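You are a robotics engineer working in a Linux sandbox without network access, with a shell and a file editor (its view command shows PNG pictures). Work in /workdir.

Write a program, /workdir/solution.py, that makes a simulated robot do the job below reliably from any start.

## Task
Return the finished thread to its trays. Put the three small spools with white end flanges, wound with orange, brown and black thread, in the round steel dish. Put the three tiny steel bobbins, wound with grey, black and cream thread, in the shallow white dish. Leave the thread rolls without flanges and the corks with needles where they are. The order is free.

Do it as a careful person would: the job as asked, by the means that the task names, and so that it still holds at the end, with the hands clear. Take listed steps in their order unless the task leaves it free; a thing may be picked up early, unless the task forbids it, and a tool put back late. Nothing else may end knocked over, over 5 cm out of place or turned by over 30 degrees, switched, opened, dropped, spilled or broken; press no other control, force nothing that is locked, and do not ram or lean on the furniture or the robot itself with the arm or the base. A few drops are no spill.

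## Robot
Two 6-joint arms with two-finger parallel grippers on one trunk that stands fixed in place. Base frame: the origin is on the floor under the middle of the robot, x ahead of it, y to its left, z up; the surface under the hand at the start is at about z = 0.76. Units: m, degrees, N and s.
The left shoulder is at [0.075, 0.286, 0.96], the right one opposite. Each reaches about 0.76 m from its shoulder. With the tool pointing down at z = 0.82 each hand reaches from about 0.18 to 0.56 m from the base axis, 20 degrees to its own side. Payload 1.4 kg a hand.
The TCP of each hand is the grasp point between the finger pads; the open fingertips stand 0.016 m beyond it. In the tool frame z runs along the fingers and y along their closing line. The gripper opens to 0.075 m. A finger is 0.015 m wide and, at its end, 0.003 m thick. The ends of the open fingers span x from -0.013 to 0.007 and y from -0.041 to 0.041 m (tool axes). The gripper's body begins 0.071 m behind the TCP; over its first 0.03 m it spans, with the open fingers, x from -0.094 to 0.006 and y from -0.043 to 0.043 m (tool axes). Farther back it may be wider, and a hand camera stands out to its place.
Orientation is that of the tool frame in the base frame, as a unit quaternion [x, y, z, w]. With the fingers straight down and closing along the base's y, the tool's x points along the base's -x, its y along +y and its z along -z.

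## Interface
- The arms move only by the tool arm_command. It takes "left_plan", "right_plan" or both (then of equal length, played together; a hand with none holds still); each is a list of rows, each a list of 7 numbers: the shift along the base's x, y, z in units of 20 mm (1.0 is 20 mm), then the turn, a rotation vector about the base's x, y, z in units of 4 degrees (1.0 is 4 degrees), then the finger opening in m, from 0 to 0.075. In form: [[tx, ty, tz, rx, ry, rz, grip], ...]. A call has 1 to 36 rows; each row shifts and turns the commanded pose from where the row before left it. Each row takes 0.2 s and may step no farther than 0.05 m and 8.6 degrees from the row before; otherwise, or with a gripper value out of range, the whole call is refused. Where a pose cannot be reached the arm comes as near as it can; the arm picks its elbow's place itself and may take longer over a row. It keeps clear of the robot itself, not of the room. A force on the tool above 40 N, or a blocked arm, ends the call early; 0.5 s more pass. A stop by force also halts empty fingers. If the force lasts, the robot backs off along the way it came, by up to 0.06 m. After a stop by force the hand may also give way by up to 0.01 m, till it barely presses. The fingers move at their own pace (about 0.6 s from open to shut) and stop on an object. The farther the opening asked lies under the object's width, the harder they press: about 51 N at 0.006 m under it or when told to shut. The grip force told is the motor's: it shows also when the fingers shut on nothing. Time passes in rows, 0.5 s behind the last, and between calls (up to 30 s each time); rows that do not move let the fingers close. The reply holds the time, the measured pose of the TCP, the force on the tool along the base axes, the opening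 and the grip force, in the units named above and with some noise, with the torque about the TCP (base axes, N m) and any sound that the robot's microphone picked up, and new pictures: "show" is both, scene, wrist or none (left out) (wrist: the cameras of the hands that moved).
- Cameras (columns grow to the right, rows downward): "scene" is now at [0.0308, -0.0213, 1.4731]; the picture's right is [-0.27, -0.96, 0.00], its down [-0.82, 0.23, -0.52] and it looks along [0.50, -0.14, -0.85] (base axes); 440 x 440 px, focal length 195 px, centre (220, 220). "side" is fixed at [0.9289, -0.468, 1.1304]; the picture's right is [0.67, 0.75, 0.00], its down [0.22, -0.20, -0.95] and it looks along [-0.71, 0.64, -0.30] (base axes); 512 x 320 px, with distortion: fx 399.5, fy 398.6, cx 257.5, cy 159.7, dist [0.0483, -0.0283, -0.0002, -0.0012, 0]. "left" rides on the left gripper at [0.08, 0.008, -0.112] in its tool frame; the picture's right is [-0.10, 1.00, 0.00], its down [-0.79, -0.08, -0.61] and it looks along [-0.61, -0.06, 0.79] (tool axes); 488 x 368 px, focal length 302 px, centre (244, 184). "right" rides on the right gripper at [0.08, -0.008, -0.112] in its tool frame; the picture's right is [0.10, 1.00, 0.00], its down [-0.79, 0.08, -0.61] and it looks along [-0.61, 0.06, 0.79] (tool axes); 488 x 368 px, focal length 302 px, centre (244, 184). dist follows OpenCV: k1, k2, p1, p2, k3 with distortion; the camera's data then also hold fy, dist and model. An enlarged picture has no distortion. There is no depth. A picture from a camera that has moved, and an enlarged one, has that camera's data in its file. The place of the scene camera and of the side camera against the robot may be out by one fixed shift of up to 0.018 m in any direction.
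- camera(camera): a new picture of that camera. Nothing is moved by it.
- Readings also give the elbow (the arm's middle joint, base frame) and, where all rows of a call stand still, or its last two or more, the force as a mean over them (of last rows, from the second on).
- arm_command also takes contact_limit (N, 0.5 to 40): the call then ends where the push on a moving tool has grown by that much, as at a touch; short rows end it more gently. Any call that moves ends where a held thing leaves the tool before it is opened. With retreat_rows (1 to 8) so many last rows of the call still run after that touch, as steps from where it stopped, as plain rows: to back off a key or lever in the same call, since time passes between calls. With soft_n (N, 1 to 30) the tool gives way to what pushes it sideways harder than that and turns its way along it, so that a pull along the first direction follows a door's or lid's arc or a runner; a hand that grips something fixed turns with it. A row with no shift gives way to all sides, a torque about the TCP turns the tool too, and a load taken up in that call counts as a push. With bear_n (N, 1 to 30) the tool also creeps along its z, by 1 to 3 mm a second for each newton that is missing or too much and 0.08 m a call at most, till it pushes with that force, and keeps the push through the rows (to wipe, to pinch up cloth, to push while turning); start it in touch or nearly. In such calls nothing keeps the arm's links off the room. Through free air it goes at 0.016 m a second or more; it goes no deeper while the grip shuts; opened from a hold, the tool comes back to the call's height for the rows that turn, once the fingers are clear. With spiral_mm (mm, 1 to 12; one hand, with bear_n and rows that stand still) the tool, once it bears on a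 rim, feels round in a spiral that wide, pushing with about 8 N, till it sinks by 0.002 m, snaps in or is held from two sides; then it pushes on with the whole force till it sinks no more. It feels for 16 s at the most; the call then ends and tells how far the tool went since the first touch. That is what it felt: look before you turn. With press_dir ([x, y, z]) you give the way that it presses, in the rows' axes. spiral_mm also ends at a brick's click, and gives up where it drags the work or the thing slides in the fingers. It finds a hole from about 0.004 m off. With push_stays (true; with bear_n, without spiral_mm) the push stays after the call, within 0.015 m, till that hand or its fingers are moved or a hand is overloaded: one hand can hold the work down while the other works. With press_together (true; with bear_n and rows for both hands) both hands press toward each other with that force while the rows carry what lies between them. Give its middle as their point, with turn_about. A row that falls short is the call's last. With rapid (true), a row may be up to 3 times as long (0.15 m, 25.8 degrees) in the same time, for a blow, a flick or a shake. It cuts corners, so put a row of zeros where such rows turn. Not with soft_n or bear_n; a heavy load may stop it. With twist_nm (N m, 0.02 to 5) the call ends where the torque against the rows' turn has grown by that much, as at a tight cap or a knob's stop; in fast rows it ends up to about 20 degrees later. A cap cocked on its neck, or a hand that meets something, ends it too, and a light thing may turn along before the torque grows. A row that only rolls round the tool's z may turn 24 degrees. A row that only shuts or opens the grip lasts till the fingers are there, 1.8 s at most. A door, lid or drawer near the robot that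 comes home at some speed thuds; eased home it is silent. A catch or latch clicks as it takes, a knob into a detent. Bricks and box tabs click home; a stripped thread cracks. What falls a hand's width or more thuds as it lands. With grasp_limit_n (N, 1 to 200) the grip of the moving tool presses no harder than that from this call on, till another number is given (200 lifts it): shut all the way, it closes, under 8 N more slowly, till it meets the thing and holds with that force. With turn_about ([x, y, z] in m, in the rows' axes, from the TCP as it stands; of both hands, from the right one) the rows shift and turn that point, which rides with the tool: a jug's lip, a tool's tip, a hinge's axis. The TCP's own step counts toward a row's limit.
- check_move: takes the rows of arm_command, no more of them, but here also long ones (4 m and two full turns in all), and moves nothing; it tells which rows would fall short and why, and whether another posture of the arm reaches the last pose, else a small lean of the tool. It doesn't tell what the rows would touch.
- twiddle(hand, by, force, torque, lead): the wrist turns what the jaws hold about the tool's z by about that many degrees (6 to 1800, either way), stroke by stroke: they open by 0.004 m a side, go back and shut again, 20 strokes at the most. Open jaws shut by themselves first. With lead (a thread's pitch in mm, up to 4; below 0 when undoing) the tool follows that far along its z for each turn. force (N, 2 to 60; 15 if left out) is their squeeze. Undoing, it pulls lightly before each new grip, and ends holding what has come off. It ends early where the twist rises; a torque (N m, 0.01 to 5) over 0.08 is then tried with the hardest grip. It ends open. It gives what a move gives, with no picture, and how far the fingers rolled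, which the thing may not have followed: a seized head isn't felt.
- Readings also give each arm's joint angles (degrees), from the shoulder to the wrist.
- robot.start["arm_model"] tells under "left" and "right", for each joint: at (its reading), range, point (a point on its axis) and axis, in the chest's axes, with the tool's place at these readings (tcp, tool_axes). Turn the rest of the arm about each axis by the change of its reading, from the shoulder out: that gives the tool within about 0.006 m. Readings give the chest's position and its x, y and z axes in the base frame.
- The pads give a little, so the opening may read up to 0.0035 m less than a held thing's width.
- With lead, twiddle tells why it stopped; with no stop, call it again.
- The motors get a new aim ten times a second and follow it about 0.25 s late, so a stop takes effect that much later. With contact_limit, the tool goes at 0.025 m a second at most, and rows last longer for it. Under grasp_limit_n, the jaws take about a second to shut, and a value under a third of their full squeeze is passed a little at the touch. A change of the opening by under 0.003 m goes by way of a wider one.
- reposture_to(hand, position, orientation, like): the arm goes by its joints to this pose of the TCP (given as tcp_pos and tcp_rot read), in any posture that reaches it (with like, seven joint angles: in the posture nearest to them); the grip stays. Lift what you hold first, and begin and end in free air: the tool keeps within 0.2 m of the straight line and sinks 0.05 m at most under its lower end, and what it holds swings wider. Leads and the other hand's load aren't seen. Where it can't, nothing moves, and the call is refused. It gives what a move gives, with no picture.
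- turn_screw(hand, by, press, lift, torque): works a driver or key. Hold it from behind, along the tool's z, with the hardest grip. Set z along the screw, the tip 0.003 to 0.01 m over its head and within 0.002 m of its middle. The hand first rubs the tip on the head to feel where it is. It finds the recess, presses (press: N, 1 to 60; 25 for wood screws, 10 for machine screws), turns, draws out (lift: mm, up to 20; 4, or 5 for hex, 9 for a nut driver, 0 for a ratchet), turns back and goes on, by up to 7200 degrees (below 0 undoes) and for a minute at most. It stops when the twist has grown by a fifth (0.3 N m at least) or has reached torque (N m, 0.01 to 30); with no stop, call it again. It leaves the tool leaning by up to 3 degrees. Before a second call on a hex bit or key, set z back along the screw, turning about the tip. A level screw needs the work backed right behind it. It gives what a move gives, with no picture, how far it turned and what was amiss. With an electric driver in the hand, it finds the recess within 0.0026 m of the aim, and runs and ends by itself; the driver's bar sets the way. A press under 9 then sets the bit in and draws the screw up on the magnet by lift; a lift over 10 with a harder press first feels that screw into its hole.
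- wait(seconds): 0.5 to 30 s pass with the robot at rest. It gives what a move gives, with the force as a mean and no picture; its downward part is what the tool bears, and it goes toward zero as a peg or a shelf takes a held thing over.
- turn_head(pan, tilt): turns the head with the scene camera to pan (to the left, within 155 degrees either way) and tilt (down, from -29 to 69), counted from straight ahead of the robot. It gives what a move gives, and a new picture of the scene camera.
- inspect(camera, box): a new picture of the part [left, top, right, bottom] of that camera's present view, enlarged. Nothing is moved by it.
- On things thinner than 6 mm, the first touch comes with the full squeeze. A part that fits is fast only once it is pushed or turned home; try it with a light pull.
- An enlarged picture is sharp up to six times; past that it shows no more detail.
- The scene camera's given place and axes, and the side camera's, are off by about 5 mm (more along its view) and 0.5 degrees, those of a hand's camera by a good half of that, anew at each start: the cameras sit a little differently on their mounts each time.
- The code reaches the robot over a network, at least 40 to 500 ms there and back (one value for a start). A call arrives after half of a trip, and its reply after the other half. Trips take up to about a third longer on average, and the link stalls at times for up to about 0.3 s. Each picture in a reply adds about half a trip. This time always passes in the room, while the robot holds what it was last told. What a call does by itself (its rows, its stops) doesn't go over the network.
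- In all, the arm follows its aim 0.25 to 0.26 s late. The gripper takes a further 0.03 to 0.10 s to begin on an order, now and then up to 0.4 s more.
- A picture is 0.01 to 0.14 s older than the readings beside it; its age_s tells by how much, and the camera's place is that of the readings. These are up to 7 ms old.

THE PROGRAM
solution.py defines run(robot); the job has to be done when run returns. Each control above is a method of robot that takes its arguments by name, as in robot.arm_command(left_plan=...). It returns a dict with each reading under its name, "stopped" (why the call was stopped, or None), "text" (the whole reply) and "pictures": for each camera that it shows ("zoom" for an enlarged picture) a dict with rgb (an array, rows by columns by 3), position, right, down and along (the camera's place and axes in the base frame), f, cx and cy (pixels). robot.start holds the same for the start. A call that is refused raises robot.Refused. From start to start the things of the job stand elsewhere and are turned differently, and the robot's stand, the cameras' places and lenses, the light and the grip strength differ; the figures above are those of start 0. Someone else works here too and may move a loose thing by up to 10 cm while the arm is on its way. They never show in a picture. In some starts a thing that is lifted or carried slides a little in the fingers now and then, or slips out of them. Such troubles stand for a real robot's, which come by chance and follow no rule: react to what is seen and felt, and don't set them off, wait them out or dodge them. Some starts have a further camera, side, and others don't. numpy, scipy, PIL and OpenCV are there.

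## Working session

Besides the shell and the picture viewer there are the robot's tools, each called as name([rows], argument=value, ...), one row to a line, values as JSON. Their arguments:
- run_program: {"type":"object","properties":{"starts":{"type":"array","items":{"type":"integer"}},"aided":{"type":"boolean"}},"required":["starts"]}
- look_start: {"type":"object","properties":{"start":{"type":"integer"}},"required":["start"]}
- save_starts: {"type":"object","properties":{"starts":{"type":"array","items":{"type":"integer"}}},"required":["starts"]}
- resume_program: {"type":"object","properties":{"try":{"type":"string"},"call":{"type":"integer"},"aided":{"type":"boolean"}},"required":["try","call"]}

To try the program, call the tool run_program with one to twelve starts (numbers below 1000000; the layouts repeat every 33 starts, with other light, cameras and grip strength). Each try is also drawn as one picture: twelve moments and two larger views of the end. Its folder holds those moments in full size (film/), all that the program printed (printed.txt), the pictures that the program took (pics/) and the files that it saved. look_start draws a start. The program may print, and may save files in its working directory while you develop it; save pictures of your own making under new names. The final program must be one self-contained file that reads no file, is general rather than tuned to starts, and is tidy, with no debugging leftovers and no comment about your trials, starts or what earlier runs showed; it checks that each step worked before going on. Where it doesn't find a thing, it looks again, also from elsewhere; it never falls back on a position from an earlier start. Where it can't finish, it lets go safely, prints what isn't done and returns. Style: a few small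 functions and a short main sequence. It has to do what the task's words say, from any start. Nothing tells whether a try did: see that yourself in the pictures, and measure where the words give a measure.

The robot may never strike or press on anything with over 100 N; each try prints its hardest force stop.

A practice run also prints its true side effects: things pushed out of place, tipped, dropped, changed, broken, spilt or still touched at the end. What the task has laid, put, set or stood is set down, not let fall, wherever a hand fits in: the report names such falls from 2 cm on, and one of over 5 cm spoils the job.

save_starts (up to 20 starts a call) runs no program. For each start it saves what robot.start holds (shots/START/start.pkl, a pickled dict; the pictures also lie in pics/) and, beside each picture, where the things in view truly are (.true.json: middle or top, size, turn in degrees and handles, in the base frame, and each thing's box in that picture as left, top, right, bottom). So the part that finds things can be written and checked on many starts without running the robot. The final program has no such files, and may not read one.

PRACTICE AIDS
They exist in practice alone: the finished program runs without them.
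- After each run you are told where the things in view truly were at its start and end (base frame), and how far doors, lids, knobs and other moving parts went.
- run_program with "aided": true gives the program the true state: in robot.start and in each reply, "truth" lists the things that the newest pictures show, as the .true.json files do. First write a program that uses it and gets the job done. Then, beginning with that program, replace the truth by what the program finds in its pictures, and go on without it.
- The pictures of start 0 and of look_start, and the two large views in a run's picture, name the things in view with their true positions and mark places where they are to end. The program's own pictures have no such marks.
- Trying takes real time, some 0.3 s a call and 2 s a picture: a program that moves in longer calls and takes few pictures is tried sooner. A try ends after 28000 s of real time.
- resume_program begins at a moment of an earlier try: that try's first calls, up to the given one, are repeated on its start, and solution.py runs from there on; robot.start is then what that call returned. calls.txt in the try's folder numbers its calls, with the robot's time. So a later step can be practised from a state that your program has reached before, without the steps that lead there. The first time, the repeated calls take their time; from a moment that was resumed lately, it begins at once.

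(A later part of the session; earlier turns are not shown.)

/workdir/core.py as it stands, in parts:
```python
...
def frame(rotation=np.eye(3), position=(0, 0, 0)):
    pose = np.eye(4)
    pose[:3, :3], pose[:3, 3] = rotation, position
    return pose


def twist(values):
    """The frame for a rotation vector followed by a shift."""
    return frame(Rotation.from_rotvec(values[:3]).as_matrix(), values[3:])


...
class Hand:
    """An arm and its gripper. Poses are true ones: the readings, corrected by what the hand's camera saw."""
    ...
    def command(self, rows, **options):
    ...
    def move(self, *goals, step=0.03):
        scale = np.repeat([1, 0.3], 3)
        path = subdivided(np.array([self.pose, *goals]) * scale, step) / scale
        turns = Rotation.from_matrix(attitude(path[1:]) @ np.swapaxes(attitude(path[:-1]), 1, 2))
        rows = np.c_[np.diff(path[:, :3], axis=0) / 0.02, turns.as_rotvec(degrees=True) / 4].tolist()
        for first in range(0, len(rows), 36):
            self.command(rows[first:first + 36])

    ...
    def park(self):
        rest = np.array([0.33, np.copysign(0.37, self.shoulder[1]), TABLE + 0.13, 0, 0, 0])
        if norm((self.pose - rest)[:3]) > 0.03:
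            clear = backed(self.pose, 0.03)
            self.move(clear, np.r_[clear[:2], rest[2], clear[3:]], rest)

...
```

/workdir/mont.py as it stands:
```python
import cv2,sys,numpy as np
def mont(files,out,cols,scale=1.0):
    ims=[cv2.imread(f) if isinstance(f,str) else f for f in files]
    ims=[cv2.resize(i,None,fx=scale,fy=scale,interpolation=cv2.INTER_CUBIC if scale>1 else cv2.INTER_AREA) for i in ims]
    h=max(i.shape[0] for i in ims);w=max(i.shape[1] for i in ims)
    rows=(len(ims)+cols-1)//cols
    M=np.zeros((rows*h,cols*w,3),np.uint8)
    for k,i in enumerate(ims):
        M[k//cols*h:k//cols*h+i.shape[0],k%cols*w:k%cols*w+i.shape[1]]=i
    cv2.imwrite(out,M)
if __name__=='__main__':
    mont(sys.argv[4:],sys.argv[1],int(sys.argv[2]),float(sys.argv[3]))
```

```bash
cd /workdir && cat runs/006_start0/dev.txt
```

```text
[20 14s] SCENE (40, 58) st[453.3  82.4  21. ]U 0.50 | wh[587.4  62.5  12. ]U 0.81 | sp[457.9 -50.2  17. ]174/0 9.40 | sp[379.2 -51.3  17. ]173/0 8.01 | sp[523.2 -44.8  17. ]175/0 6.39 | bo[ 416.2 -137.1    5.5]U 8.03 | bo[ 524.1 -153.6   10.4]2/0 7.65 | bo[ 488.4 -151.5   10.4]15/0 5.41
[20 14s] GRASP left [379.5 -48.4  21.5 -96.7  -0.1 -10.9] open 65 cost 1.9
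[20 14s]   settle z130 [0. 0. 0. 0. 0. 0.] F [-1.2, -2.1, -0.5]
[23 37s]   look 144 off [ 2.6  8.9 -2.8] skew [ 3.4 -1.4  0.5] at [382.1 -40.5  91.8 -96.1   1.   -7.3]
[25 40s]   look 116 off [ 2.2  8.4 -3.4] skew [ 3.5 -1.4  0.4] at [379.1 -51.   63.3 -97.4  -0.1 -10.7]
[27 42s]   look 87 off [ 0.5  8.2 -3.6] skew [ 3.5 -1.7  0.6] at [375.6 -48.4  48.7 -97.   -0.  -10.9]
[29 44s]   settle z46 [ 1.1  0.1  0.2 -0.3  0.1  0.2] F [-1.7, 2.4, 0.2]
[29 44s]   fit spool [1.7 5.3 4.9] 0.77 0.65
[31 46s]   settle z32 [-0.4  1.  -2.9 -0.4  0.1  0.2] F [0.5, -0.9, 1.7]
[34 49s]   settle z22 [-0.4  0.7 -1.9 -0.4  0.3  0. ] F [-1.4, 1.9, 2.5]
[35 51s]   grip 0.0 -> 50.7 [378.8 -48.2  19.6 -96.9   0.1 -11.2]
[35 51s] RELEASE [413.5  76.8  25.7   6.6  -1.3  -3.7] cost 0.2
[37 54s]   settle z81 [ 1.8 -1.6  7.2 -0.1 -0.7  0.6] F [-2.1, 0.8, -1.4]
[39 60s]   look 110 off [-2.3  5.7 -2.6] skew [ 3.2 -0.4 -0.1] at [407.2  72.1  78.7   5.9   0.8  -7.4]
[39 60s]   fit steel dish [-3.3  0.9  2.4] 0.86 0.66
[42 63s]   settle z46 [-1.1  0.2 -3.6  0.5 -0.1 -1.3] F [3.8, -1.7, 1.3]
[44 65s]   settle z26 [ 1.9 -0.4  5.5  0.5 -0.5 -1.9] F [5.0, -2.9, 6.3]
[45 67s]   grip 57.8 -> 57.7 [414.4  76.5  28.3   7.1  -1.5  -5.4]
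[47 69s]   settle z58 [0.9 0.2 2.1 0.2 0.8 1.2] F [1.3, -1.1, -2.2]
[66 78s] SCENE (40, 58) st[453.1  82.5  21. ]U 0.45 | wh[587.5  62.6  12. ]U 0.79 | sp[457.9 -50.1  17. ]174/0 9.03 | sp[523.  -44.9  17. ]175/0 6.37 | sp[418.2  81.2  17.4]97/0 3.91 | bo[ 416.2 -136.9    5.5]U 8.39 | bo[ 524.  -153.4   10.4]5/0 6.96 | bo[ 488.3 -151.4   10.4]15/0 6.71
[66 78s] GRASP right [455.7 -50.1  21.9  -6.    3.4  -2.5] open 52 cost 0.6
[66 78s]   settle z130 [0. 0. 0. 0. 0. 0.] F [-3.8, 0.5, 0.2]
[69 98s]   look 193 off [-1.6 -0.7 -1.2] skew [-1.1 -0.2  1.1] at [455.1 -50.8  95.1  -4.6   2.7  -3.1]
[71 100s]   look 121 off [-3.   0.9 -1.5] skew [-1.1 -0.4  1.4] at [454.5 -48.9  61.2  -5.4   3.2  -2.8]
[73 102s]   look 109 off [-3.   1.1 -2.2] skew [-1.3 -0.5  1.5] at [454.1 -53.   49.3  -6.1   2.9  -2.7]
[75 104s]   settle z46 [ 1.2  0.6  0.7 -0.2 -0.5 -0.1] F [-6.5, -3.1, -0.4]
[75 104s]   fit spool [ 1.1 -0.1 -2.4] 0.73 0.58
[77 106s]   settle z32 [-5.1 -2.4 -8.6 -0.3 -1.   0.6] F [6.1, 3.9, -1.0]
[80 109s]   settle z22 [-1.8 -1.2 -4.  -0.2 -0.7  0.3] F [2.7, 1.4, 0.7]
[81 111s]   grip 0.0 -> 33.2 [453.2 -51.7  17.   -6.3   2.7  -2. ]
[81 111s] RELEASE [476.6  59.9  26.1 147.4 -11.3   3.7] cost 2.8
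[83 114s]   settle z76 [ 2.4  2.3  6.5  0.1 -0.2  0.2] F [-4.6, -3.4, -2.0]
[84 116s] NOTE None ['right hand out of reach, approached as far as the arm can: row 6 (row 6: joint 4 at its end (1 is at the shoulder); short by 0.003 m and 3.0 degrees)']
[85 117s]   look 121 off [-1.6 -1.6 -2.4] skew [-1.  -0.3  1.3] at [462.3 -31.8  84.1  20.3   1.1  -1.7]
[85 117s]   fit steel dish [-2.7 -0.7  2. ] 0.87 0.83
[86 119s] NOTE None ['right hand out of reach, approached as far as the arm can: row 1 (row 1: joint 4 at its end (1 is at the shoulder); short by 0.003 m and 3.0 degrees)']
[87 120s] NOTE None ['right hand out of reach, approached as far as the arm can: row 1 (row 1: joint 4 at its end (1 is at the shoulder); short by 0.008 m and 0.0 degrees)']
[88 120s] NOTE None ['right hand out of reach, approached as far as the arm can: row 1 (row 1: joint 4 at its end (1 is at the shoulder); short by 0.01 m and 0.0 degrees)']
[88 120s]   settle z46 [ -13.3  -84.4   35.3 -123.7   12.1   -5.8] F [0.7, -0.9, 0.8]
[89 121s] NOTE None ['right hand out of reach, approached as far as the arm can: row 1 (row 1: joint 4 at its end (1 is at the shoulder); short by 0.008 m and 0.0 degrees)']
[90 122s] NOTE None ['right hand out of reach, approached as far as the arm can: row 1 (row 1: joint 4 at its end (1 is at the shoulder); short by 0.006 m and 0.0 degrees)']
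[90 122s]   settle z26 [ -19.5  -80.8   46.2 -123.8   11.9   -4.5] F [-0.4, -0.5, -1.0]
[91 124s]   grip 42.2 -> 42.1 [457.4 -20.6  70.   23.8   0.6  -0.8]
[92 124s] NOTE None ['right hand out of reach, approached as far as the arm can: row 1 (row 1: joint 4 at its end (1 is at the shoulder); short by 0.003 m and 0.0 degrees)']
[93 126s] NOTE None ['right hand out of reach, approached as far as the arm can: row 2 (row 2: joint 4 at its end (1 is at the shoulder); short by 0.009 m and 0.0 degrees)']
[93 126s]   settle z100 [ -0.2  -0.4 -21.2  -0.1   0.2  -0.4] F [1.3, 0.6, -2.6]
[94 126s] NOTE None ['right hand out of reach, approached as far as the arm can: row 1 (row 1: joint 4 at its end (1 is at the shoulder); short by 0.021 m and 0.0 degrees)']
[112 132s] SCENE (40, 58) st[452.9  82.6  21. ]U 0.47 | wh[587.6  62.4  12. ]U 0.50 | sp[411.4 -41.1  17. ]22/0 10.01 | sp[418.4  81.2  17.1]97/0 3.99
[112 132s] GRASP left [ 413.1  -40.2   22.  -155.1    0.2    1.4] open 53 cost 0.7
[112 132s]   settle z134 [0. 0. 0. 0. 0. 0.] F [0.8, -0.8, 0.5]
[113 150s] NOTE None ['left hand out of reach, approached as far as the arm can: row 18 (row 18: the arm would meet the other arm; short by 0.013 m and 5.0 degrees)']
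[114 151s] NOTE None ['left hand out of reach, approached as far as the arm can: row 1 (row 1: the arm would meet the other arm; short by 0.013 m and 5.0 degrees)']
[115 152s]   look 40 off [-0.7  5.9  2.1] skew [ 3.3 -0.9 -0.1] at [371.  145.7 145.7 -84.7  -2.6   4.1]
[116 153s] NOTE None ['left hand out of reach, approached as far as the arm can: row 1 (row 1: the arm would meet the other arm; short by 0.014 m and 5.0 degrees)']
[117 154s]   look 33 off [-5.8  8.2  1. ] skew [ 2.3 -3.   0.3] at [366.  147.9 144.7 -84.4  -0.4   2.9]
[118 155s] NOTE None ['left hand out of reach, approached as far as the arm can: row 1 (row 1: the arm would meet the other arm; short by 0.015 m and 5.0 degrees)']
[119 156s]   look 39 off [-5.6  6.3  1.5] skew [ 2.9 -2.6  0.1] at [366.3 145.9 145.2 -84.6  -0.7   3.5]
[120 157s] NOTE None ['left hand out of reach, approached as far as the arm can: row 1 (row 1: the arm would meet the other arm; short by 0.013 m and 0.0 degrees)']
[121 158s] NOTE None ['left hand out of reach, approached as far as the arm can: row 1 (row 1: the arm would meet the other arm; short by 0.012 m and 0.0 degrees)']
[122 159s] NOTE None ['left hand out of reach, approached as far as the arm can: row 1 (row 1: the arm would meet the other arm; short by 0.012 m and 0.0 degrees)']
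[123 160s] NOTE None ['left hand out of reach, approached as far as the arm can: row 1 (row 1: the arm would meet the other arm; short by 0.012 m and 0.0 degrees)']
[123 160s]   settle z46 [-46.5 185.9  99.2  70.6  -0.9   2.2] F [-4.4, 2.8, -0.3]
[123 160s]   fit spool [0.6 2.  4.2] 0.82 0.67
[124 161s] NOTE None ['left hand out of reach, approached as far as the arm can: row 1 (row 1: the arm would meet the other arm; short by 0.012 m and 0.0 degrees)']
[125 161s] NOTE None ['left hand out of reach, approached as far as the arm can: row 1 (row 1: the arm would meet the other arm; short by 0.012 m and 0.0 degrees)']
[125 161s]   settle z32 [-46.5 185.8 113.1  70.6  -0.9   2.2] F [-4.2, 2.5, 0.3]
[126 162s] NOTE None ['left hand out of reach, approached as far as the arm can: row 1 (row 1: the arm would meet the other arm; short by 0.012 m and 0.0 degrees)']
[127 163s] NOTE None ['left hand out of reach, approached as far as the arm can: row 1 (row 1: the arm would meet the other arm; short by 0.012 m and 0.0 degrees)']
[128 164s] NOTE None ['left hand out of reach, approached as far as the arm can: row 1 (row 1: the arm would meet the other arm; short by 0.012 m and 0.0 degrees)']
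[128 164s]   settle z22 [-46.4 185.7 123.2  70.6  -0.9   2.1] F [-3.4, 2.1, -0.5]
[129 168s] TROUBLE the fingers are empty
[130 168s] NOTE None ['left hand out of reach, approached as far as the arm can: row 1 (row 1: the arm would meet the other arm; short by 0.015 m and 0.0 degrees)']
[131 169s] NOTE None ['right hand out of reach, approached as far as the arm can: row 1 (row 1: joint 4 at its end (1 is at the shoulder); short by 0.021 m and 0.0 degrees)']
[149 175s] TROUBLE the white dish is not in sight
[150 180s] NOTE None ['left hand out of reach, approached as far as the arm can: row 1 (row 1: the arm would meet the other arm; short by 0.005 m and 0.0 degrees)']
[151 181s] NOTE None ['right hand out of reach, approached as far as the arm can: row 1 (row 1: joint 4 at its end (1 is at the shoulder); short by 0.008 m and 0.0 degrees)']
[169 187s] TROUBLE the white dish is not in sight
[170 193s] NOTE None ['left hand out of reach, approached as far as the arm can: row 1 (row 1: the arm would meet the other arm; short by 0.009 m and 0.0 degrees)']
[171 193s] NOTE None ['right hand out of reach, approached as far as the arm can: row 1 (row 1: joint 4 at its end (1 is at the shoulder); short by 0.02 m and 0.0 degrees)']
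[189 199s] SCENE (40, 58) st[453.   82.1  21. ]U 0.29 | wh[587.6  62.3  12. ]U 0.28 | sp[411.5 -41.   17. ]22/0 9.97 | sp[418.5  81.2  17. ]97/0 3.96
[189 199s] GRASP left [409.1 -41.7  21.8  22.6  -3.   -6.1] open 51 cost 0.5
[189 199s]   settle z156 [0. 0. 0. 0. 0. 0.] F [-2.8, 2.8, -1.8]
[190 214s] NOTE None ['left hand out of reach, approached as far as the arm can: row 1 (row 1: the arm would meet the other arm; short by 0.008 m and 4.0 degrees)']
[191 215s] NOTE None ['left hand out of reach, approached as far as the arm can: row 1 (row 1: the arm would meet the other arm; short by 0.01 m and 5.0 degrees)']
[192 216s]   look 34 off [-3.5  2.4  3.9] skew [ 4.1 -1.9 -0.1] at [366.3 141.7 161.  -84.2  -2.1   5.3]
[193 217s] NOTE None ['left hand out of reach, approached as far as the arm can: row 1 (row 1: the arm would meet the other arm; short by 0.01 m and 5.0 degrees)']
[194 218s]   look 31 off [-14.2  -4.9   6.5] skew [ 5.  -5.4  0.1] at [355.7 134.3 163.6 -84.    1.6   5.7]
[195 219s] NOTE None ['left hand out of reach, approached as far as the arm can: row 1 (row 1: the arm would meet the other arm; short by 0.011 m and 5.0 degrees)']
[196 220s]   look 28 off [-24.4 -24.1   8.8] skew [ 6.3 -7.6  0.2] at [345.5 115.  166.  -84.    3.9   6.8]
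[197 221s] NOTE None ['left hand out of reach, approached as far as the arm can: row 1 (row 1: the arm would meet the other arm; short by 0.012 m and 0.0 degrees)']
[198 222s] NOTE None ['left hand out of reach, approached as far as the arm can: row 1 (row 1: the arm would meet the other arm; short by 0.012 m and 0.0 degrees)']
[199 223s] NOTE None ['left hand out of reach, approached as far as the arm can: row 1 (row 1: the arm would meet the other arm; short by 0.011 m and 0.0 degrees)']
[200 224s] NOTE None ['left hand out of reach, approached as far as the arm can: row 1 (row 1: the arm would meet the other arm; short by 0.011 m and 0.0 degrees)']
[200 224s]   settle z46 [ -62.9  155.5  120.3 -106.6    6.9   12.9] F [-3.1, 1.6, -0.4]
[200 224s]   fit spool [6.8 5.4 1.4] 0.35 0.19
[201 225s] NOTE None ['left hand out of reach, approached as far as the arm can: row 1 (row 1: the arm would meet the other arm; short by 0.012 m and 0.0 degrees)']
[202 226s] NOTE None ['left hand out of reach, approached as far as the arm can: row 1 (row 1: the arm would meet the other arm; short by 0.011 m and 0.0 degrees)']
[202 226s]   settle z32 [ -63.1  156.1  134.3 -106.6    6.9   12.9] F [-3.3, 1.8, -1.8]
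[203 227s] NOTE None ['left hand out of reach, approached as far as the arm can: row 1 (row 1: the arm would meet the other arm; short by 0.012 m and 0.0 degrees)']
[204 227s] NOTE None ['left hand out of reach, approached as far as the arm can: row 1 (row 1: the arm would meet the other arm; short by 0.012 m and 0.0 degrees)']
[205 228s] NOTE None ['left hand out of reach, approached as far as the arm can: row 1 (row 1: the arm would meet the other arm; short by 0.012 m and 0.0 degrees)']
[205 228s]   settle z22 [ -63.3  156.5  144.4 -106.6    6.9   12.9] F [-3.0, 1.9, -1.3]
[206 232s] TROUBLE the fingers are empty
[207 233s] NOTE None ['left hand out of reach, approached as far as the arm can: row 1 (row 1: the arm would meet the other arm; short by 0.03 m and 0.0 degrees)']
[208 233s] NOTE None ['right hand out of reach, approached as far as the arm can: row 1 (row 1: joint 4 at its end (1 is at the shoulder); short by 0.009 m and 0.0 degrees)']
[226 239s] SCENE (40, 58) st[453.1  82.3  21. ]U 0.30 | wh[587.8  62.2  12. ]U 0.28 | sp[411.7 -40.9  17. ]22/0 10.25 | sp[523.9 -44.7  17. ]176/0 6.07 | sp[418.7  81.2  16.8]97/0 3.95
[226 239s] GRASP left [410.6 -38.3  21.5 -67.3   0.  -10.6] open 66 cost 1.9
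[226 239s]   settle z167 [0. 0. 0. 0. 0. 0.] F [-2.8, 1.9, -0.2]
[227 253s] NOTE None ['left hand out of reach, approached as far as the arm can: row 1 (row 1: the arm would meet the other arm; short by 0.02 m and 3.0 degrees)']
[228 254s] NOTE None ['left hand out of reach, approached as far as the arm can: row 1 (row 1: the arm would meet the other arm; short by 0.023 m and 3.0 degrees)']
[229 255s]   look 36 off [-30.1 -71.2  -7.4] skew [ 6.5 -7.4 -0.4] at [342.2  66.1 152.2 -84.7   4.1   7. ]
[230 256s] NOTE None ['left hand out of reach, approached as far as the arm can: row 1 (row 1: the arm would meet the other arm; short by 0.021 m and 3.0 degrees)']
[231 257s]   look 60 off [-451.   -28.2  482.4] skew [  9. -17.   6.] at [-78.6 108.9 642.1 -78.7  14.2   7.6]
[232 258s] NOTE None ['left hand out of reach, approached as far as the arm can: row 1 (row 1: the arm would meet the other arm; short by 0.029 m and 1.0 degrees)']
[233 259s] TROUBLE the hand's camera does not know this place
[233 259s]   look 0 off [-451.   -28.2  482.4] skew [  9. -17.   6.] at [-78.5 108.8 642.2 -78.7  14.3   7.6]
[233 259s] TROUBLE the hand's camera does not know this place
[234 260s] NOTE None ['left hand out of reach, approached as far as the arm can: row 1 (row 1: the arm would meet the other arm; short by 0.029 m and 0.0 degrees)']
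[236 263s] NOTE None ['right hand out of reach, approached as far as the arm can: row 1 (row 1: joint 4 at its end (1 is at the shoulder); short by 0.009 m and 0.0 degrees)']
[254 269s] SCENE (40, 58) st[452.9  82.6  21. ]U 0.50 | wh[587.5  62.4  12. ]U 0.64 | sp[411.5 -40.9  17. ]22/0 10.41 | sp[523.4 -44.4  17. ]177/0 5.43 | sp[418.6  81.2  16.8]96/0 3.75
[254 269s] GRASP right [412.4 -43.3  21.8 112.1   0.1  -6. ] open 67 cost 1.8
[254 269s]   settle z129 [0. 0. 0. 0. 0. 0.] F [8.0, 4.6, -0.3]
[257 289s]   look 14 off [ 1.1 -0.9 -4.5] skew [-1.  -0.3  1.3] at [411.7 -41.6  96.4 112.6  -0.2  -6. ]
[259 292s]   look 13 off [ 1.1 -0.9 -4.5] skew [-1.  -0.3  1.3] at [413.5 -40.4  69.2 112.4  -1.1  -6.3]
[261 294s]   look 15 off [ 1.1 -0.9 -4.5] skew [-1.  -0.3  1.3] at [411.4 -42.4  50.1 112.3   0.3  -5.9]
[261 294s] TROUBLE the hand's camera does not know this place
[262 298s] NOTE stopped in row 13 (left hand): the force on the tool passed its limit at 45 N (the readings are from after the stop); the commanded pose is now the measured one []
[262 298s] TROUBLE the left arm was stopped: stopped in row 13 (left hand): the force on the tool passed its limit at 45 N (the readings are from after the stop); the commanded pose is now the measured one
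[263 300s] NOTE stopped in row 7 (left hand): the force on the tool passed its limit at 46 N (the readings are from after the stop); the commanded pose is now the measured one []
[263 300s] TROUBLE the left arm was stopped: stopped in row 7 (left hand): the force on the tool passed its limit at 46 N (the readings are from after the stop); the commanded pose is now the measured one
```

View /workdir/runs/006_start0/film.png

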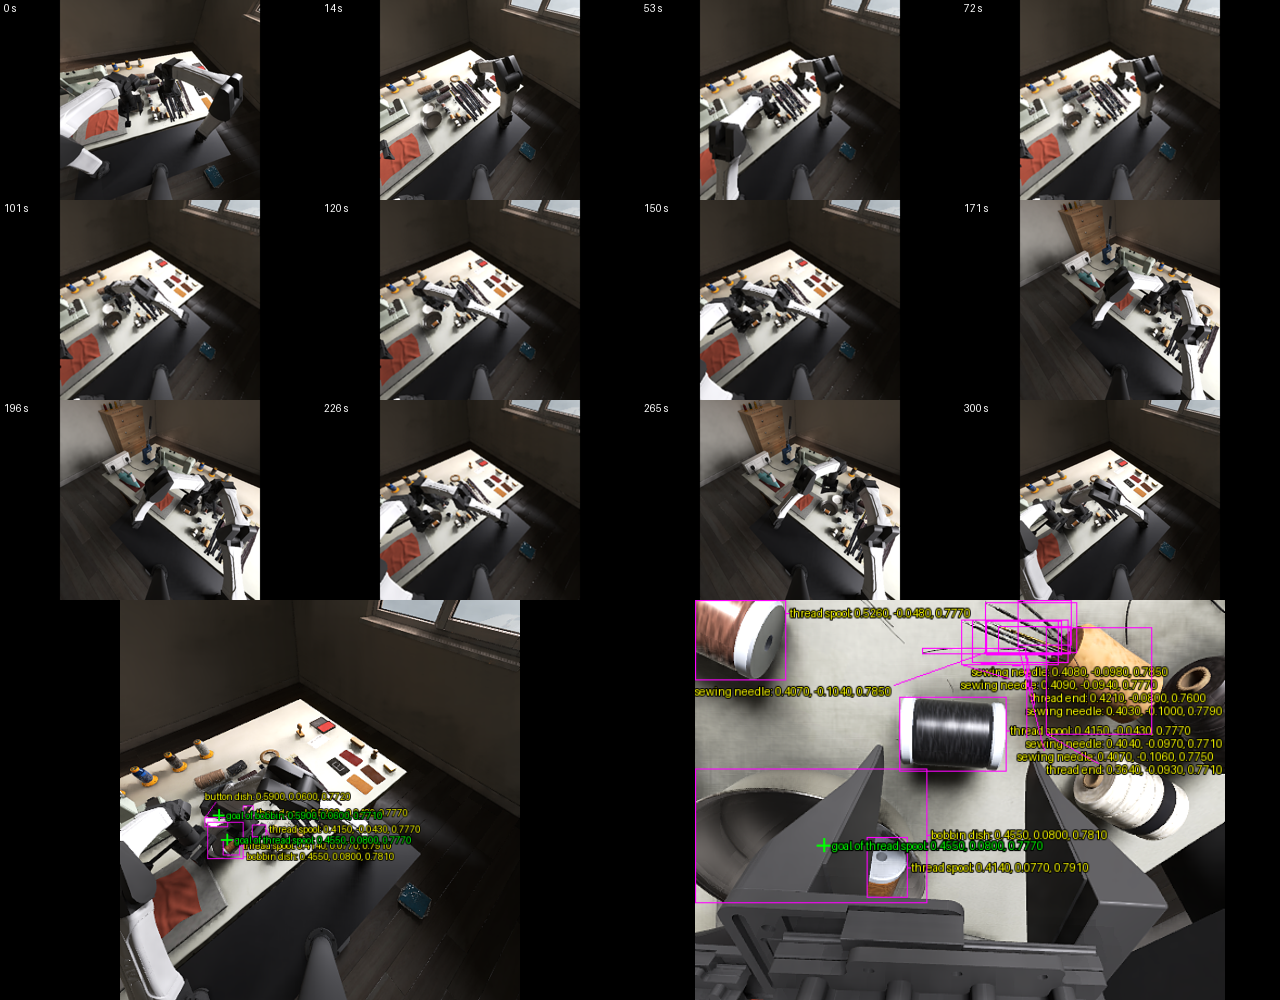

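```bash
cd /workdir && cat > rl.py <<'E'
import pickle,glob,cv2,numpy as np
def load(run):
    d=glob.glob(f'runs/{run}')[0];f=open(d+'/log.pkl','rb');L=[]
    while True:
        try:L.append(pickle.load(f))
        except EOFError:break
    return d,L
def pic(d,L,n):
    r=dict(L[n][2]);r['pictures']={k:dict(v,rgb=cv2.imread(glob.glob(f'{d}/pics/{n:03d}_{k}*.png')[0])[...,::-1].copy()) for k,v in r['pictures'].items()}
    return r
E
ls runs/006_start0/pics | sed -n '9,70p' | grep png | tr '\n' ' '; python - <<'E'
from rl import *
np.set_printoptions(precision=1,suppress=True,linewidth=200)
d,L=load('006_start0')
for n in list(range(22,48))+list(range(68,84)):
    name,kw,r=L[n];h='left' if 'left_plan' in kw else 'right';p=np.array(kw[h+'_plan'])
    print(n,r['time_s'],len(p),'cmd',p[:,:3].sum(0)*20,'got',(np.array(r[h+'_tcp_pos'])-L[n-1][2][h+'_tcp_pos'])*1e3,np.array(r[h+'_joint angles'])[[0,1,3,4,5]],r[h+'_force'],[t['centre'] for t in r.get('truth',[]) if t['name']=='thread spool' and t['size'][2]>.05] if n in (27,39) else '')
print([t for n in range(50,66) for t in L[n][2]['truth'] if t['name']=='thread spool' and t['size'][2]>.05][:1])
E
```

```text
004_scene.png 005_zoom.png 006_zoom.png 007_zoom.png 008_zoom.png 009_zoom.png 010_zoom.png 011_zoom.png 012_zoom.png 013_scene.png 014_zoom.png 015_zoom.png 016_zoom.png 017_zoom.png 018_zoom.png 019_zoom.png 020_zoom.png 021_zoom.png 025_left.png 027_left.png 030_left.png 045_left.png 057_scene.png 058_zoom.png 059_zoom.png 060_zoom.png 061_zoom.png 062_zoom.png 063_zoom.png 064_zoom.png 065_zoom.png 22 36.3 2 cmd [ -1.9   0.  -40.4] got [ -2.   -1.  -37.4] [48.6 49.9 60.7 62.1 81.9] [0.9, -0.8, 2.8] 
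23 37.1 1 cmd [0. 0. 0.] got [0.  0.  0.1] [48.6 49.9 60.7 62.1 81.9] [0.4, 0.1, 1.0] 
24 38.7 2 cmd [ -2.5  -7.8 -30.3] got [ -2.5 -10.1 -27.9] [48.5 50.9 65.3 55.1 78.4] [-0.8, 1.3, 2.6] 
25 39.5 1 cmd [0. 0. 0.] got [-0.1  0.1  0. ] [48.5 50.9 65.3 55.1 78.4] [-0.5, 1.2, 1.6] 
26 41.0 1 cmd [  0.4   2.7 -11.8] got [ -1.9   3.1 -14.2] [48.3 51.  68.5 51.9 78.2] [-0.6, -0.2, 0.8] 
27 41.9 1 cmd [0. 0. 0.] got [ 0.1 -0.3 -0.2] [48.3 51.  68.5 51.7 78.2] [0.3, -1.0, 1.0] [[0.382, -0.053, 0.777]]
28 43.4 1 cmd [ 4.   0.  -3.1] got [ 4.   1.4 -5.1] [47.8 52.1 67.7 51.9 78.2] [-3.0, 0.9, 0.1] 
29 44.2 1 cmd [-0.  -1.4  2. ] got [ 1.1 -1.3  2.2] [47.9 52.2 67.  52.2 78.2] [-1.7, 2.4, 0.2] 
30 45.4 2 cmd [ -1.2  -0.1 -14.2] got [ 1.3 -2.  -9.1] [47.9 53.  67.7 50.2 78.2] [1.2, -1.3, 1.5] 
31 46.2 1 cmd [-2.5  1.9 -5.1] got [-2.9  2.9 -8. ] [47.9 53.  69.5 48.8 78.2] [0.5, -0.9, 1.7] 
32 47.1 1 cmd [ 0.4 -1.  -7.1] got [ 1.5 -2.1 -4.1] [48.  53.6 69.6 47.9 78.2] [-1.7, 0.5, 3.8] 
33 47.9 1 cmd [-1.1  1.1 -3. ] got [-1.9  1.5 -5. ] [48.  53.7 70.6 47.  78.2] [0.4, -0.2, 1.4] 
34 48.8 1 cmd [ 0.8 -0.4  2. ] got [0.4 0.3 0.1] [48.  53.6 70.6 47.  78.2] [-1.4, 1.9, 2.5] 
35 50.9 3 cmd [0. 0. 0.] got [-0.3 -0.5 -0.1] [47.9 53.6 70.6 46.9 78. ] [1.2, -1.5, 1.3] 
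36 53.4 6 cmd [ 0.   0.  61.2] got [-2.5  4.  47.2] [47.8 51.  64.4 57.7 78. ] [-3.1, 3.9, -1.0] 
37 54.5 2 cmd [ 2.5 -4.  14. ] got [ 4.3 -5.6 21.2] [47.9 50.8 59.7 61.4 78. ] [-2.1, 0.8, -1.4] 
38 58.9 19 cmd [ 32.9 126.5  -7.2] got [ 29.4 123.9 -10.3] [31.1 39.3 82.8 51.1 92.2] [0.6, -0.4, -0.8] 
39 59.8 1 cmd [0. 0. 0.] got [0.  0.5 0. ] [31.  39.3 82.9 51.1 92.3] [2.8, -1.5, -1.2] [[0.413, 0.069, 0.835]]
40 61.2 1 cmd [  3.    5.6 -10.6] got [ 4.8  7.2 -1.9] [28.6 39.9 82.6 51.1 88.9] [-8.5, 4.2, 0.1] 
41 62.4 3 cmd [ -1.8  -1.6 -28.7] got [  1.4  -2.6 -27.9] [28.8 42.6 84.6 46.3 88.8] [-1.2, 0.1, 1.1] 
42 63.3 1 cmd [-3.2  1.  -0.8] got [-4.3  1.2 -4.4] [28.9 42.6 85.8 45.6 88.8] [3.8, -1.7, 1.3] 
43 64.3 2 cmd [  1.1  -0.2 -16.4] got [  3.   -0.7 -10.4] [28.8 43.6 86.6 43.1 88.8] [1.7, -0.7, 3.5] 
44 65.2 1 cmd [-1.9  0.5 -6. ] got [ 0.   0.1 -0.5] [28.8 43.6 86.7 43.  88.8] [5.0, -2.9, 6.3] 
45 66.6 3 cmd [0. 0. 0.] got [-1.   0.1 -2.9] [28.9 44.  86.7 42.8 88.8] [3.5, -1.4, 3.9] 
46 67.9 3 cmd [-0.1  0.8 30. ] got [-7.3  4.6 13.5] [28.8 42.4 86.2 46.7 88.8] [0.0, -0.5, -3.0] 
47 69.0 2 cmd [ 7.2 -3.8 16.5] got [ 8.1 -3.6 18.6] [28.7 42.4 81.7 50.9 88.8] [1.3, -1.1, -2.2] 
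68 96.9 2 cmd [ -2.    2.4 -41.8] got [ -0.4   4.3 -35.9] [28.6 54.  53.4 68.  88.4] [0.1, -0.7, 2.1] 
69 97.7 1 cmd [0. 0. 0.] got [-0.4 -0.1 -1.4] [28.6 54.  53.7 67.8 88.4] [0.7, -0.8, 1.8] 
70 99.1 2 cmd [  0.4  -1.1 -33.2] got [  1.2   0.3 -33.1] [28.3 55.8 57.9 61.9 87.9] [2.6, 1.8, 2.3] 
71 100.0 1 cmd [0. 0. 0.] got [-0.4  0.  -0.5] [28.3 55.8 58.1 61.9 87.9] [0.7, 1.4, 1.9] 
72 101.2 1 cmd [ 1.  -3.1 -9.4] got [ -0.5  -4.3 -11.4] [27.9 55.9 60.5 59.5 87.8] [-7.8, -4.5, 0.8] 
73 102.1 1 cmd [0. 0. 0.] got [0.1 0.  0.2] [27.9 55.9 60.5 59.5 87.8] [-2.6, 0.2, 0.6] 
74 103.4 1 cmd [ 1.4  1.5 -3.5] got [-0.3  0.1 -5.7] [27.9 56.8 60.2 59.5 87.8] [-6.8, -3.9, 0.0] 
75 104.2 1 cmd [1.7 1.4 2.2] got [2.9 2.  2.9] [27.9 57.1 58.9 60.  87.8] [-6.5, -3.1, -0.4] 
76 105.4 2 cmd [ -1.1   0.2 -14.7] got [  1.8   1.7 -11.8] [28.  58.2 59.5 57.9 87.8] [0.0, -0.1, 2.7] 
77 106.2 1 cmd [-2.9 -1.5 -2.9] got [ -8.   -3.9 -11.5] [28.  58.2 62.4 56.3 87.8] [6.1, 3.9, -1.0] 
78 107.1 1 cmd [ 5.2  3.  -1.3] got [6.7 3.  3.8] [28.  58.9 60.1 57.1 87.8] [-10.0, -5.7, -0.2] 
79 108.0 1 cmd [-1.5 -0.  -5.1] got [ 1.4  1.1 -2.3] [28.  59.1 60.2 56.4 87.8] [3.0, 1.2, 1.5] 
80 108.8 1 cmd [-2.9 -1.1 -2.8] got [-4.7 -2.3 -6.8] [28.  59.1 61.9 55.5 87.8] [2.7, 1.4, 0.7] 
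81 111.1 3 cmd [0. 0. 0.] got [-0.7 -0.4 -0.9] [27.9 59.1 62.1 55.4 87.6] [-3.8, -1.9, 1.6] 
82 113.4 5 cmd [ 0.   0.  59.1] got [-3.  -2.  45.8] [27.9 56.7 56.1 65.2 87.6] [-2.2, -1.3, -2.6] 
83 114.4 2 cmd [ 3.   2.  13.3] got [ 5.4  4.3 19.8] [28.1 56.7 51.6 68.7 87.7] [-4.6, -3.4, -2.0] 
[{'name': 'thread spool', 'centre': [0.414, 0.078, 0.791], 'size': [0.034, 0.034, 0.051], 'yaw': -174.0, 'tilt': 90, 'foot_top_z': [0.77, 0.812]}]
```

```bash
cd /workdir && cat > rl.py <<'E'
import pickle,glob,cv2,numpy as np
def load(run):
    d=glob.glob(f'runs/{run}')[0];f=open(d+'/log.pkl','rb');L=[]
    while True:
        try:L.append(pickle.load(f))
        except EOFError:break
    files={k:iter(sorted(glob.glob(f'{d}/pics/*_{k}.png'),key=lambda p:int(p.split('/')[-1].split('_')[0]))) for k in('left','right','scene','side','zoom')}
    for _,_,r in L:
        if isinstance(r,dict):
            for k,v in r['pictures'].items(): v['file']=next(files[k],None)
    return d,L
def pic(L,n):
    r=dict(L[n][2]);r['pictures']={k:dict(v,rgb=cv2.imread(v['file'])[...,::-1].copy()) for k,v in r['pictures'].items()}
    return r
E
cat > t19.py <<'E'
from rl import *
from core import *
import sys
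np.set_printoptions(precision=2,suppress=True,linewidth=200,sign=' ',floatmode='fixed')
d,L=load(sys.argv[1]);st=L[0][2]
def jac(h,r):
    m=st['arm_model'][h];T=frame(position=st['chest position']);cols=[]
    for at,q,p,a in zip(m['at'],r[h+'_joint angles'],np.array(m['point']),np.array(m['axis'])):
        ax=T[:3,:3]@a;pt=T[:3,:3]@p+T[:3,3]
        cols.append(np.r_[np.cross(ax,r[h+'_tcp_pos']-pt),ax])
        T=T@twist([*a*np.radians(q-at),*p])@frame(position=-p)
    return np.array(cols).T[:,[0,1,3,4,5,6]]
for h,end in(('left',int(sys.argv[2])),('right',int(sys.argv[3]))):
    p=np.array(st[h+'_tcp_pos']);R=Rotation.from_quat(st[h+'_tcp_rot'])
    for n in range(1,end):
        name,kw,r=L[n]
        if h+'_plan' not in kw: continue
        for row in np.array(kw[h+'_plan']): p=p+row[:3]*.02;R=Rotation.from_rotvec(row[3:6]*4,degrees=True)*R
        e=np.r_[p-r[h+'_tcp_pos'],(R*Rotation.from_quat(r[h+'_tcp_rot']).inv()).as_rotvec()]
        prev=next(L[k][2] for k in range(n-1,-1,-1) if h+'_joint angles' in L[k][2])
        print(h,n,'slack',np.degrees(np.linalg.solve(jac(h,r),e)),'dq',(np.array(r[h+'_joint angles'])-prev[h+'_joint angles'])[[0,1,3,4,5,6]])
E
python t19.py 006_start0 50 87; python - <<'E'
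from rl import *
from mont import mont
d,L=load('006_start0')
mont([next(iter(L[n][2]['pictures'].values()))['file'] for n in (27,39,85,261)],'v/a.png',2,1.5)
E
```

```text
left 1 slack [ 0.08  0.47 -0.49  0.48 -0.48 -0.03] dq [-55.30  -0.40  24.50 -24.10   0.20 -55.00]
left 21 slack [ 0.21  1.29 -1.89  1.50 -0.21 -0.52] dq [ 60.90  35.40 -56.20  13.80  -8.60 -34.80]
left 22 slack [ 0.11  1.09 -0.86  0.69 -0.28 -0.72] dq [ 0.30  0.80  7.00 -7.60  0.00 -0.20]
left 23 slack [ 0.11  1.09 -0.85  0.67 -0.28 -0.72] dq [ 0.00  0.00  0.00  0.00  0.00  0.00]
left 24 slack [-0.12  0.77  0.26 -0.19 -0.38 -0.44] dq [-0.10  1.00  4.60 -7.00 -3.50 -0.80]
left 25 slack [-0.12  0.81  0.19 -0.15 -0.38 -0.44] dq [ 0.00  0.00  0.00  0.00  0.00  0.00]
left 26 slack [-0.27  0.84 -0.40  0.04 -0.24 -0.14] dq [-0.20  0.10  3.20 -3.20 -0.20  0.00]
left 27 slack [-0.24  0.75 -0.28  0.01 -0.12 -0.12] dq [ 0.00  0.00  0.00 -0.20  0.00  0.00]
left 28 slack [-0.17  0.74 -0.74  0.33 -0.22  0.05] dq [-0.50  1.10 -0.80  0.20  0.00 -0.40]
left 29 slack [-0.06  0.70 -0.61  0.35 -0.20  0.07] dq [ 0.10  0.10 -0.70  0.30  0.00  0.00]
left 30 slack [ 0.00  0.81  0.38 -0.31 -0.20  0.16] dq [ 0.00  0.80  0.70 -2.00  0.00  0.00]
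left 31 slack [ 0.04  0.38  0.52 -0.50 -0.19  0.25] dq [ 0.00  0.00  1.80 -1.40  0.00  0.00]
left 32 slack [ 0.09  0.75  0.54 -0.42 -0.07  0.24] dq [ 0.10  0.60  0.10 -0.90  0.00  0.00]
left 33 slack [ 0.00  0.58  0.41 -0.34 -0.20  0.19] dq [ 0.00  0.10  1.00 -0.90  0.00  0.10]
left 34 slack [ 0.02  0.60 -0.09  0.13 -0.20  0.20] dq [ 0.00 -0.10  0.00  0.00  0.00 -0.10]
left 35 slack [ 0.04  0.65 -0.23  0.35  0.02  0.03] dq [-0.10  0.00  0.00 -0.10 -0.20  0.20]
left 36 slack [ 0.13 -1.13 -0.17  0.20  0.02  0.23] dq [-0.10 -2.60 -6.20 10.80  0.00 -0.10]
left 37 slack [ 0.16 -0.26 -0.08  0.15  0.04  0.32] dq [ 0.10 -0.20 -4.70  3.70  0.00  0.00]
left 38 slack [-0.29 -0.83  0.05  0.08  0.28  0.22] dq [-16.80 -11.50  23.10 -10.30  14.20  85.50]
left 39 slack [-0.19 -0.85  0.07 -0.02  0.34  0.08] dq [-0.10  0.00  0.10  0.00  0.10  0.10]
left 40 slack [-0.15  1.08 -1.01  0.58 -0.47 -0.32] dq [-2.40  0.60 -0.30  0.00 -3.40 -0.90]
left 41 slack [-0.03  0.54  0.10  0.07 -0.36 -0.21] dq [ 0.20  2.70  2.00 -4.80 -0.10  0.10]
left 42 slack [-0.08  0.05  0.07  0.17 -0.37 -0.13] dq [ 0.10  0.00  1.20 -0.70  0.00  0.00]
left 43 slack [-0.02  0.86  0.15 -0.04 -0.38 -0.09] dq [-0.10  1.00  0.80 -2.50  0.00  0.00]
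left 44 slack [ 0.05  1.05  1.21 -1.30 -0.37 -0.01] dq [ 0.00  0.00  0.10 -0.10  0.00  0.00]
left 45 slack [-0.03  0.68  1.14 -1.17 -0.45 -0.08] dq [ 0.10  0.40  0.00 -0.20  0.00  0.10]
left 46 slack [-0.04 -0.86 -0.37  0.13 -0.42 -0.07] dq [-0.10 -1.60 -0.50  3.90  0.00 -0.10]
left 47 slack [ 0.08 -0.42 -0.56  0.20 -0.35 -0.08] dq [-0.10  0.00 -4.50  4.20  0.00  0.00]
left 48 slack [ 0.04 -0.78  0.67  0.22 -0.18 -0.41] dq [-41.80 -27.10  24.40   8.90  -2.30 -48.90]
right 2 slack [-0.40  0.20 -0.31  0.31 -0.42 -0.51] dq [-38.60   6.30  16.50 -22.70   0.80 -38.60]
right 67 slack [ 0.23  0.36  0.19 -0.01 -0.02  0.24] dq [ 40.30  39.00 -62.70  19.30  -2.30  46.20]
right 68 slack [ 0.17  0.65  1.02 -0.52  0.17  0.42] dq [ 0.60  0.80  6.70 -7.40  0.30  0.50]
right 69 slack [ 0.15  0.54  0.90 -0.44  0.13  0.40] dq [ 0.00  0.00  0.30 -0.20  0.00  0.00]
right 70 slack [-0.08  0.09  1.81 -1.08 -0.20  0.47] dq [-0.30  1.80  4.20 -5.90 -0.50  0.90]
right 71 slack [-0.10  0.18  1.53 -0.89 -0.21  0.44] dq [ 0.00  0.00  0.20  0.00  0.00  0.00]
right 72 slack [-0.18  0.54  0.44 -0.31 -0.59  0.28] dq [-0.40  0.10  2.40 -2.40 -0.10  0.20]
right 73 slack [-0.18  0.52  0.51 -0.37 -0.59  0.28] dq [ 0.00  0.00  0.00  0.00  0.00  0.00]
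right 74 slack [-0.11  0.39  0.20 -0.44 -0.54  0.24] dq [ 0.00  0.90 -0.30  0.00  0.00  0.10]
right 75 slack [-0.09  0.75 -0.29  0.26 -0.49  0.25] dq [ 0.00  0.30 -1.30  0.50  0.00  0.10]
right 76 slack [-0.11  0.48  0.93 -0.33 -0.58  0.23] dq [ 0.10  1.10  0.60 -2.10  0.00  0.10]
right 77 slack [-0.10 -0.11 -0.07 -0.01 -0.46  0.14] dq [ 0.00  0.00  2.90 -1.60  0.00  0.00]
right 78 slack [-0.05  0.84 -0.62  0.35 -0.53  0.30] dq [ 0.00  0.70 -2.30  0.80  0.00  0.00]
right 79 slack [ 0.00  0.69  0.37 -0.08 -0.51  0.34] dq [ 0.00  0.20  0.10 -0.70  0.00  0.00]
right 80 slack [ 0.05  0.05  0.61 -0.45 -0.44  0.40] dq [ 0.00  0.00  1.70 -0.90  0.00  0.10]
right 81 slack [ 0.10 -0.03  0.52 -0.48 -0.32  0.34] dq [-0.10  0.00  0.20 -0.10 -0.20  0.00]
right 82 slack [ 0.16 -1.46  0.00  0.14 -0.30  0.30] dq [ 0.00 -2.40 -6.00  9.80  0.00 -0.10]
right 83 slack [ 0.01 -0.74  0.27  0.17 -0.39  0.36] dq [ 0.20  0.00 -4.50  3.50  0.10  0.10]
right 84 slack [  21.09  159.42 -323.56  160.29   11.01 -104.75] dq [  3.90  16.40 -32.60  17.20   0.60 -23.00]
right 85 slack [  21.11  162.73 -330.26  163.79   10.73 -104.75] dq [ 0.00  0.00 -0.10 -0.10  0.00  0.00]
right 86 slack [   3.23  356.41 -716.53  363.89   -8.68  112.21] dq [ 0.50  0.50 -1.30  0.30  0.20 -2.40]
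```

View /workdir/v/a.png

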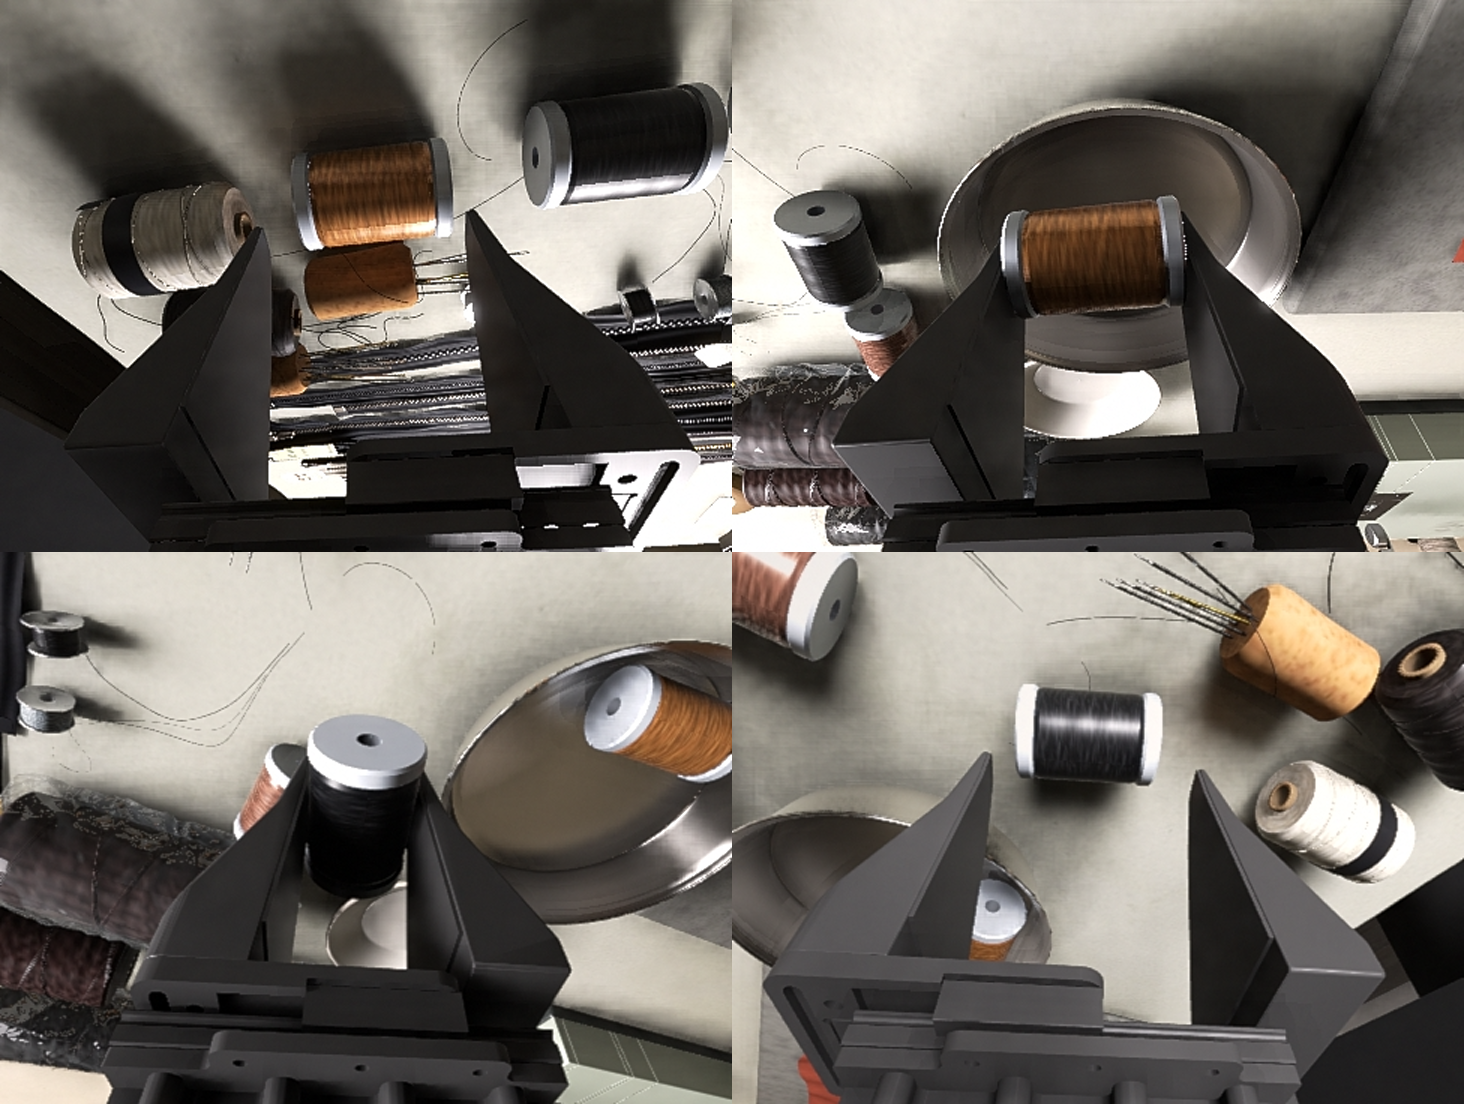

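```bash
cd /workdir && cat core.py > solution.py && cat >> solution.py <<'E'

def run(robot):
    hands=[Hand(robot,s) for s in('left','right')]
    hands[0].park();h=hands[1]
    base=np.array([.46,-.08,.87,0,0,-.2]);h.move(base)
    rng=np.random.default_rng(1)
    for prof in ([1],[1,1,1],[3,3,2,1.3,.7,.3]):
        prof=np.array(prof)/np.sum(prof);at=np.zeros(3)
        for k in range(20):
            to=np.r_[rng.uniform(-.003,.003,2),-.008*((k+1)%5)]
            h.command([[*((to-at)*p/.02),0,0,0] for p in prof]);at=to
    for amp in (.004,.008):
        at=np.zeros(3)
        for k in range(15):
            to=np.r_[rng.uniform(-.003,.003,2),-.008*((k+1)%5)]
            pts=np.array([at,to]+[to+np.array([0,0,a*amp]) for a in(-1,.8,-.6,.4,0)])
            h.command([[*(d/.02),0,0,0] for d in np.diff(pts,axis=0)]);at=to
E
cat harness.py >> solution.py
```

```text
(no output)
```

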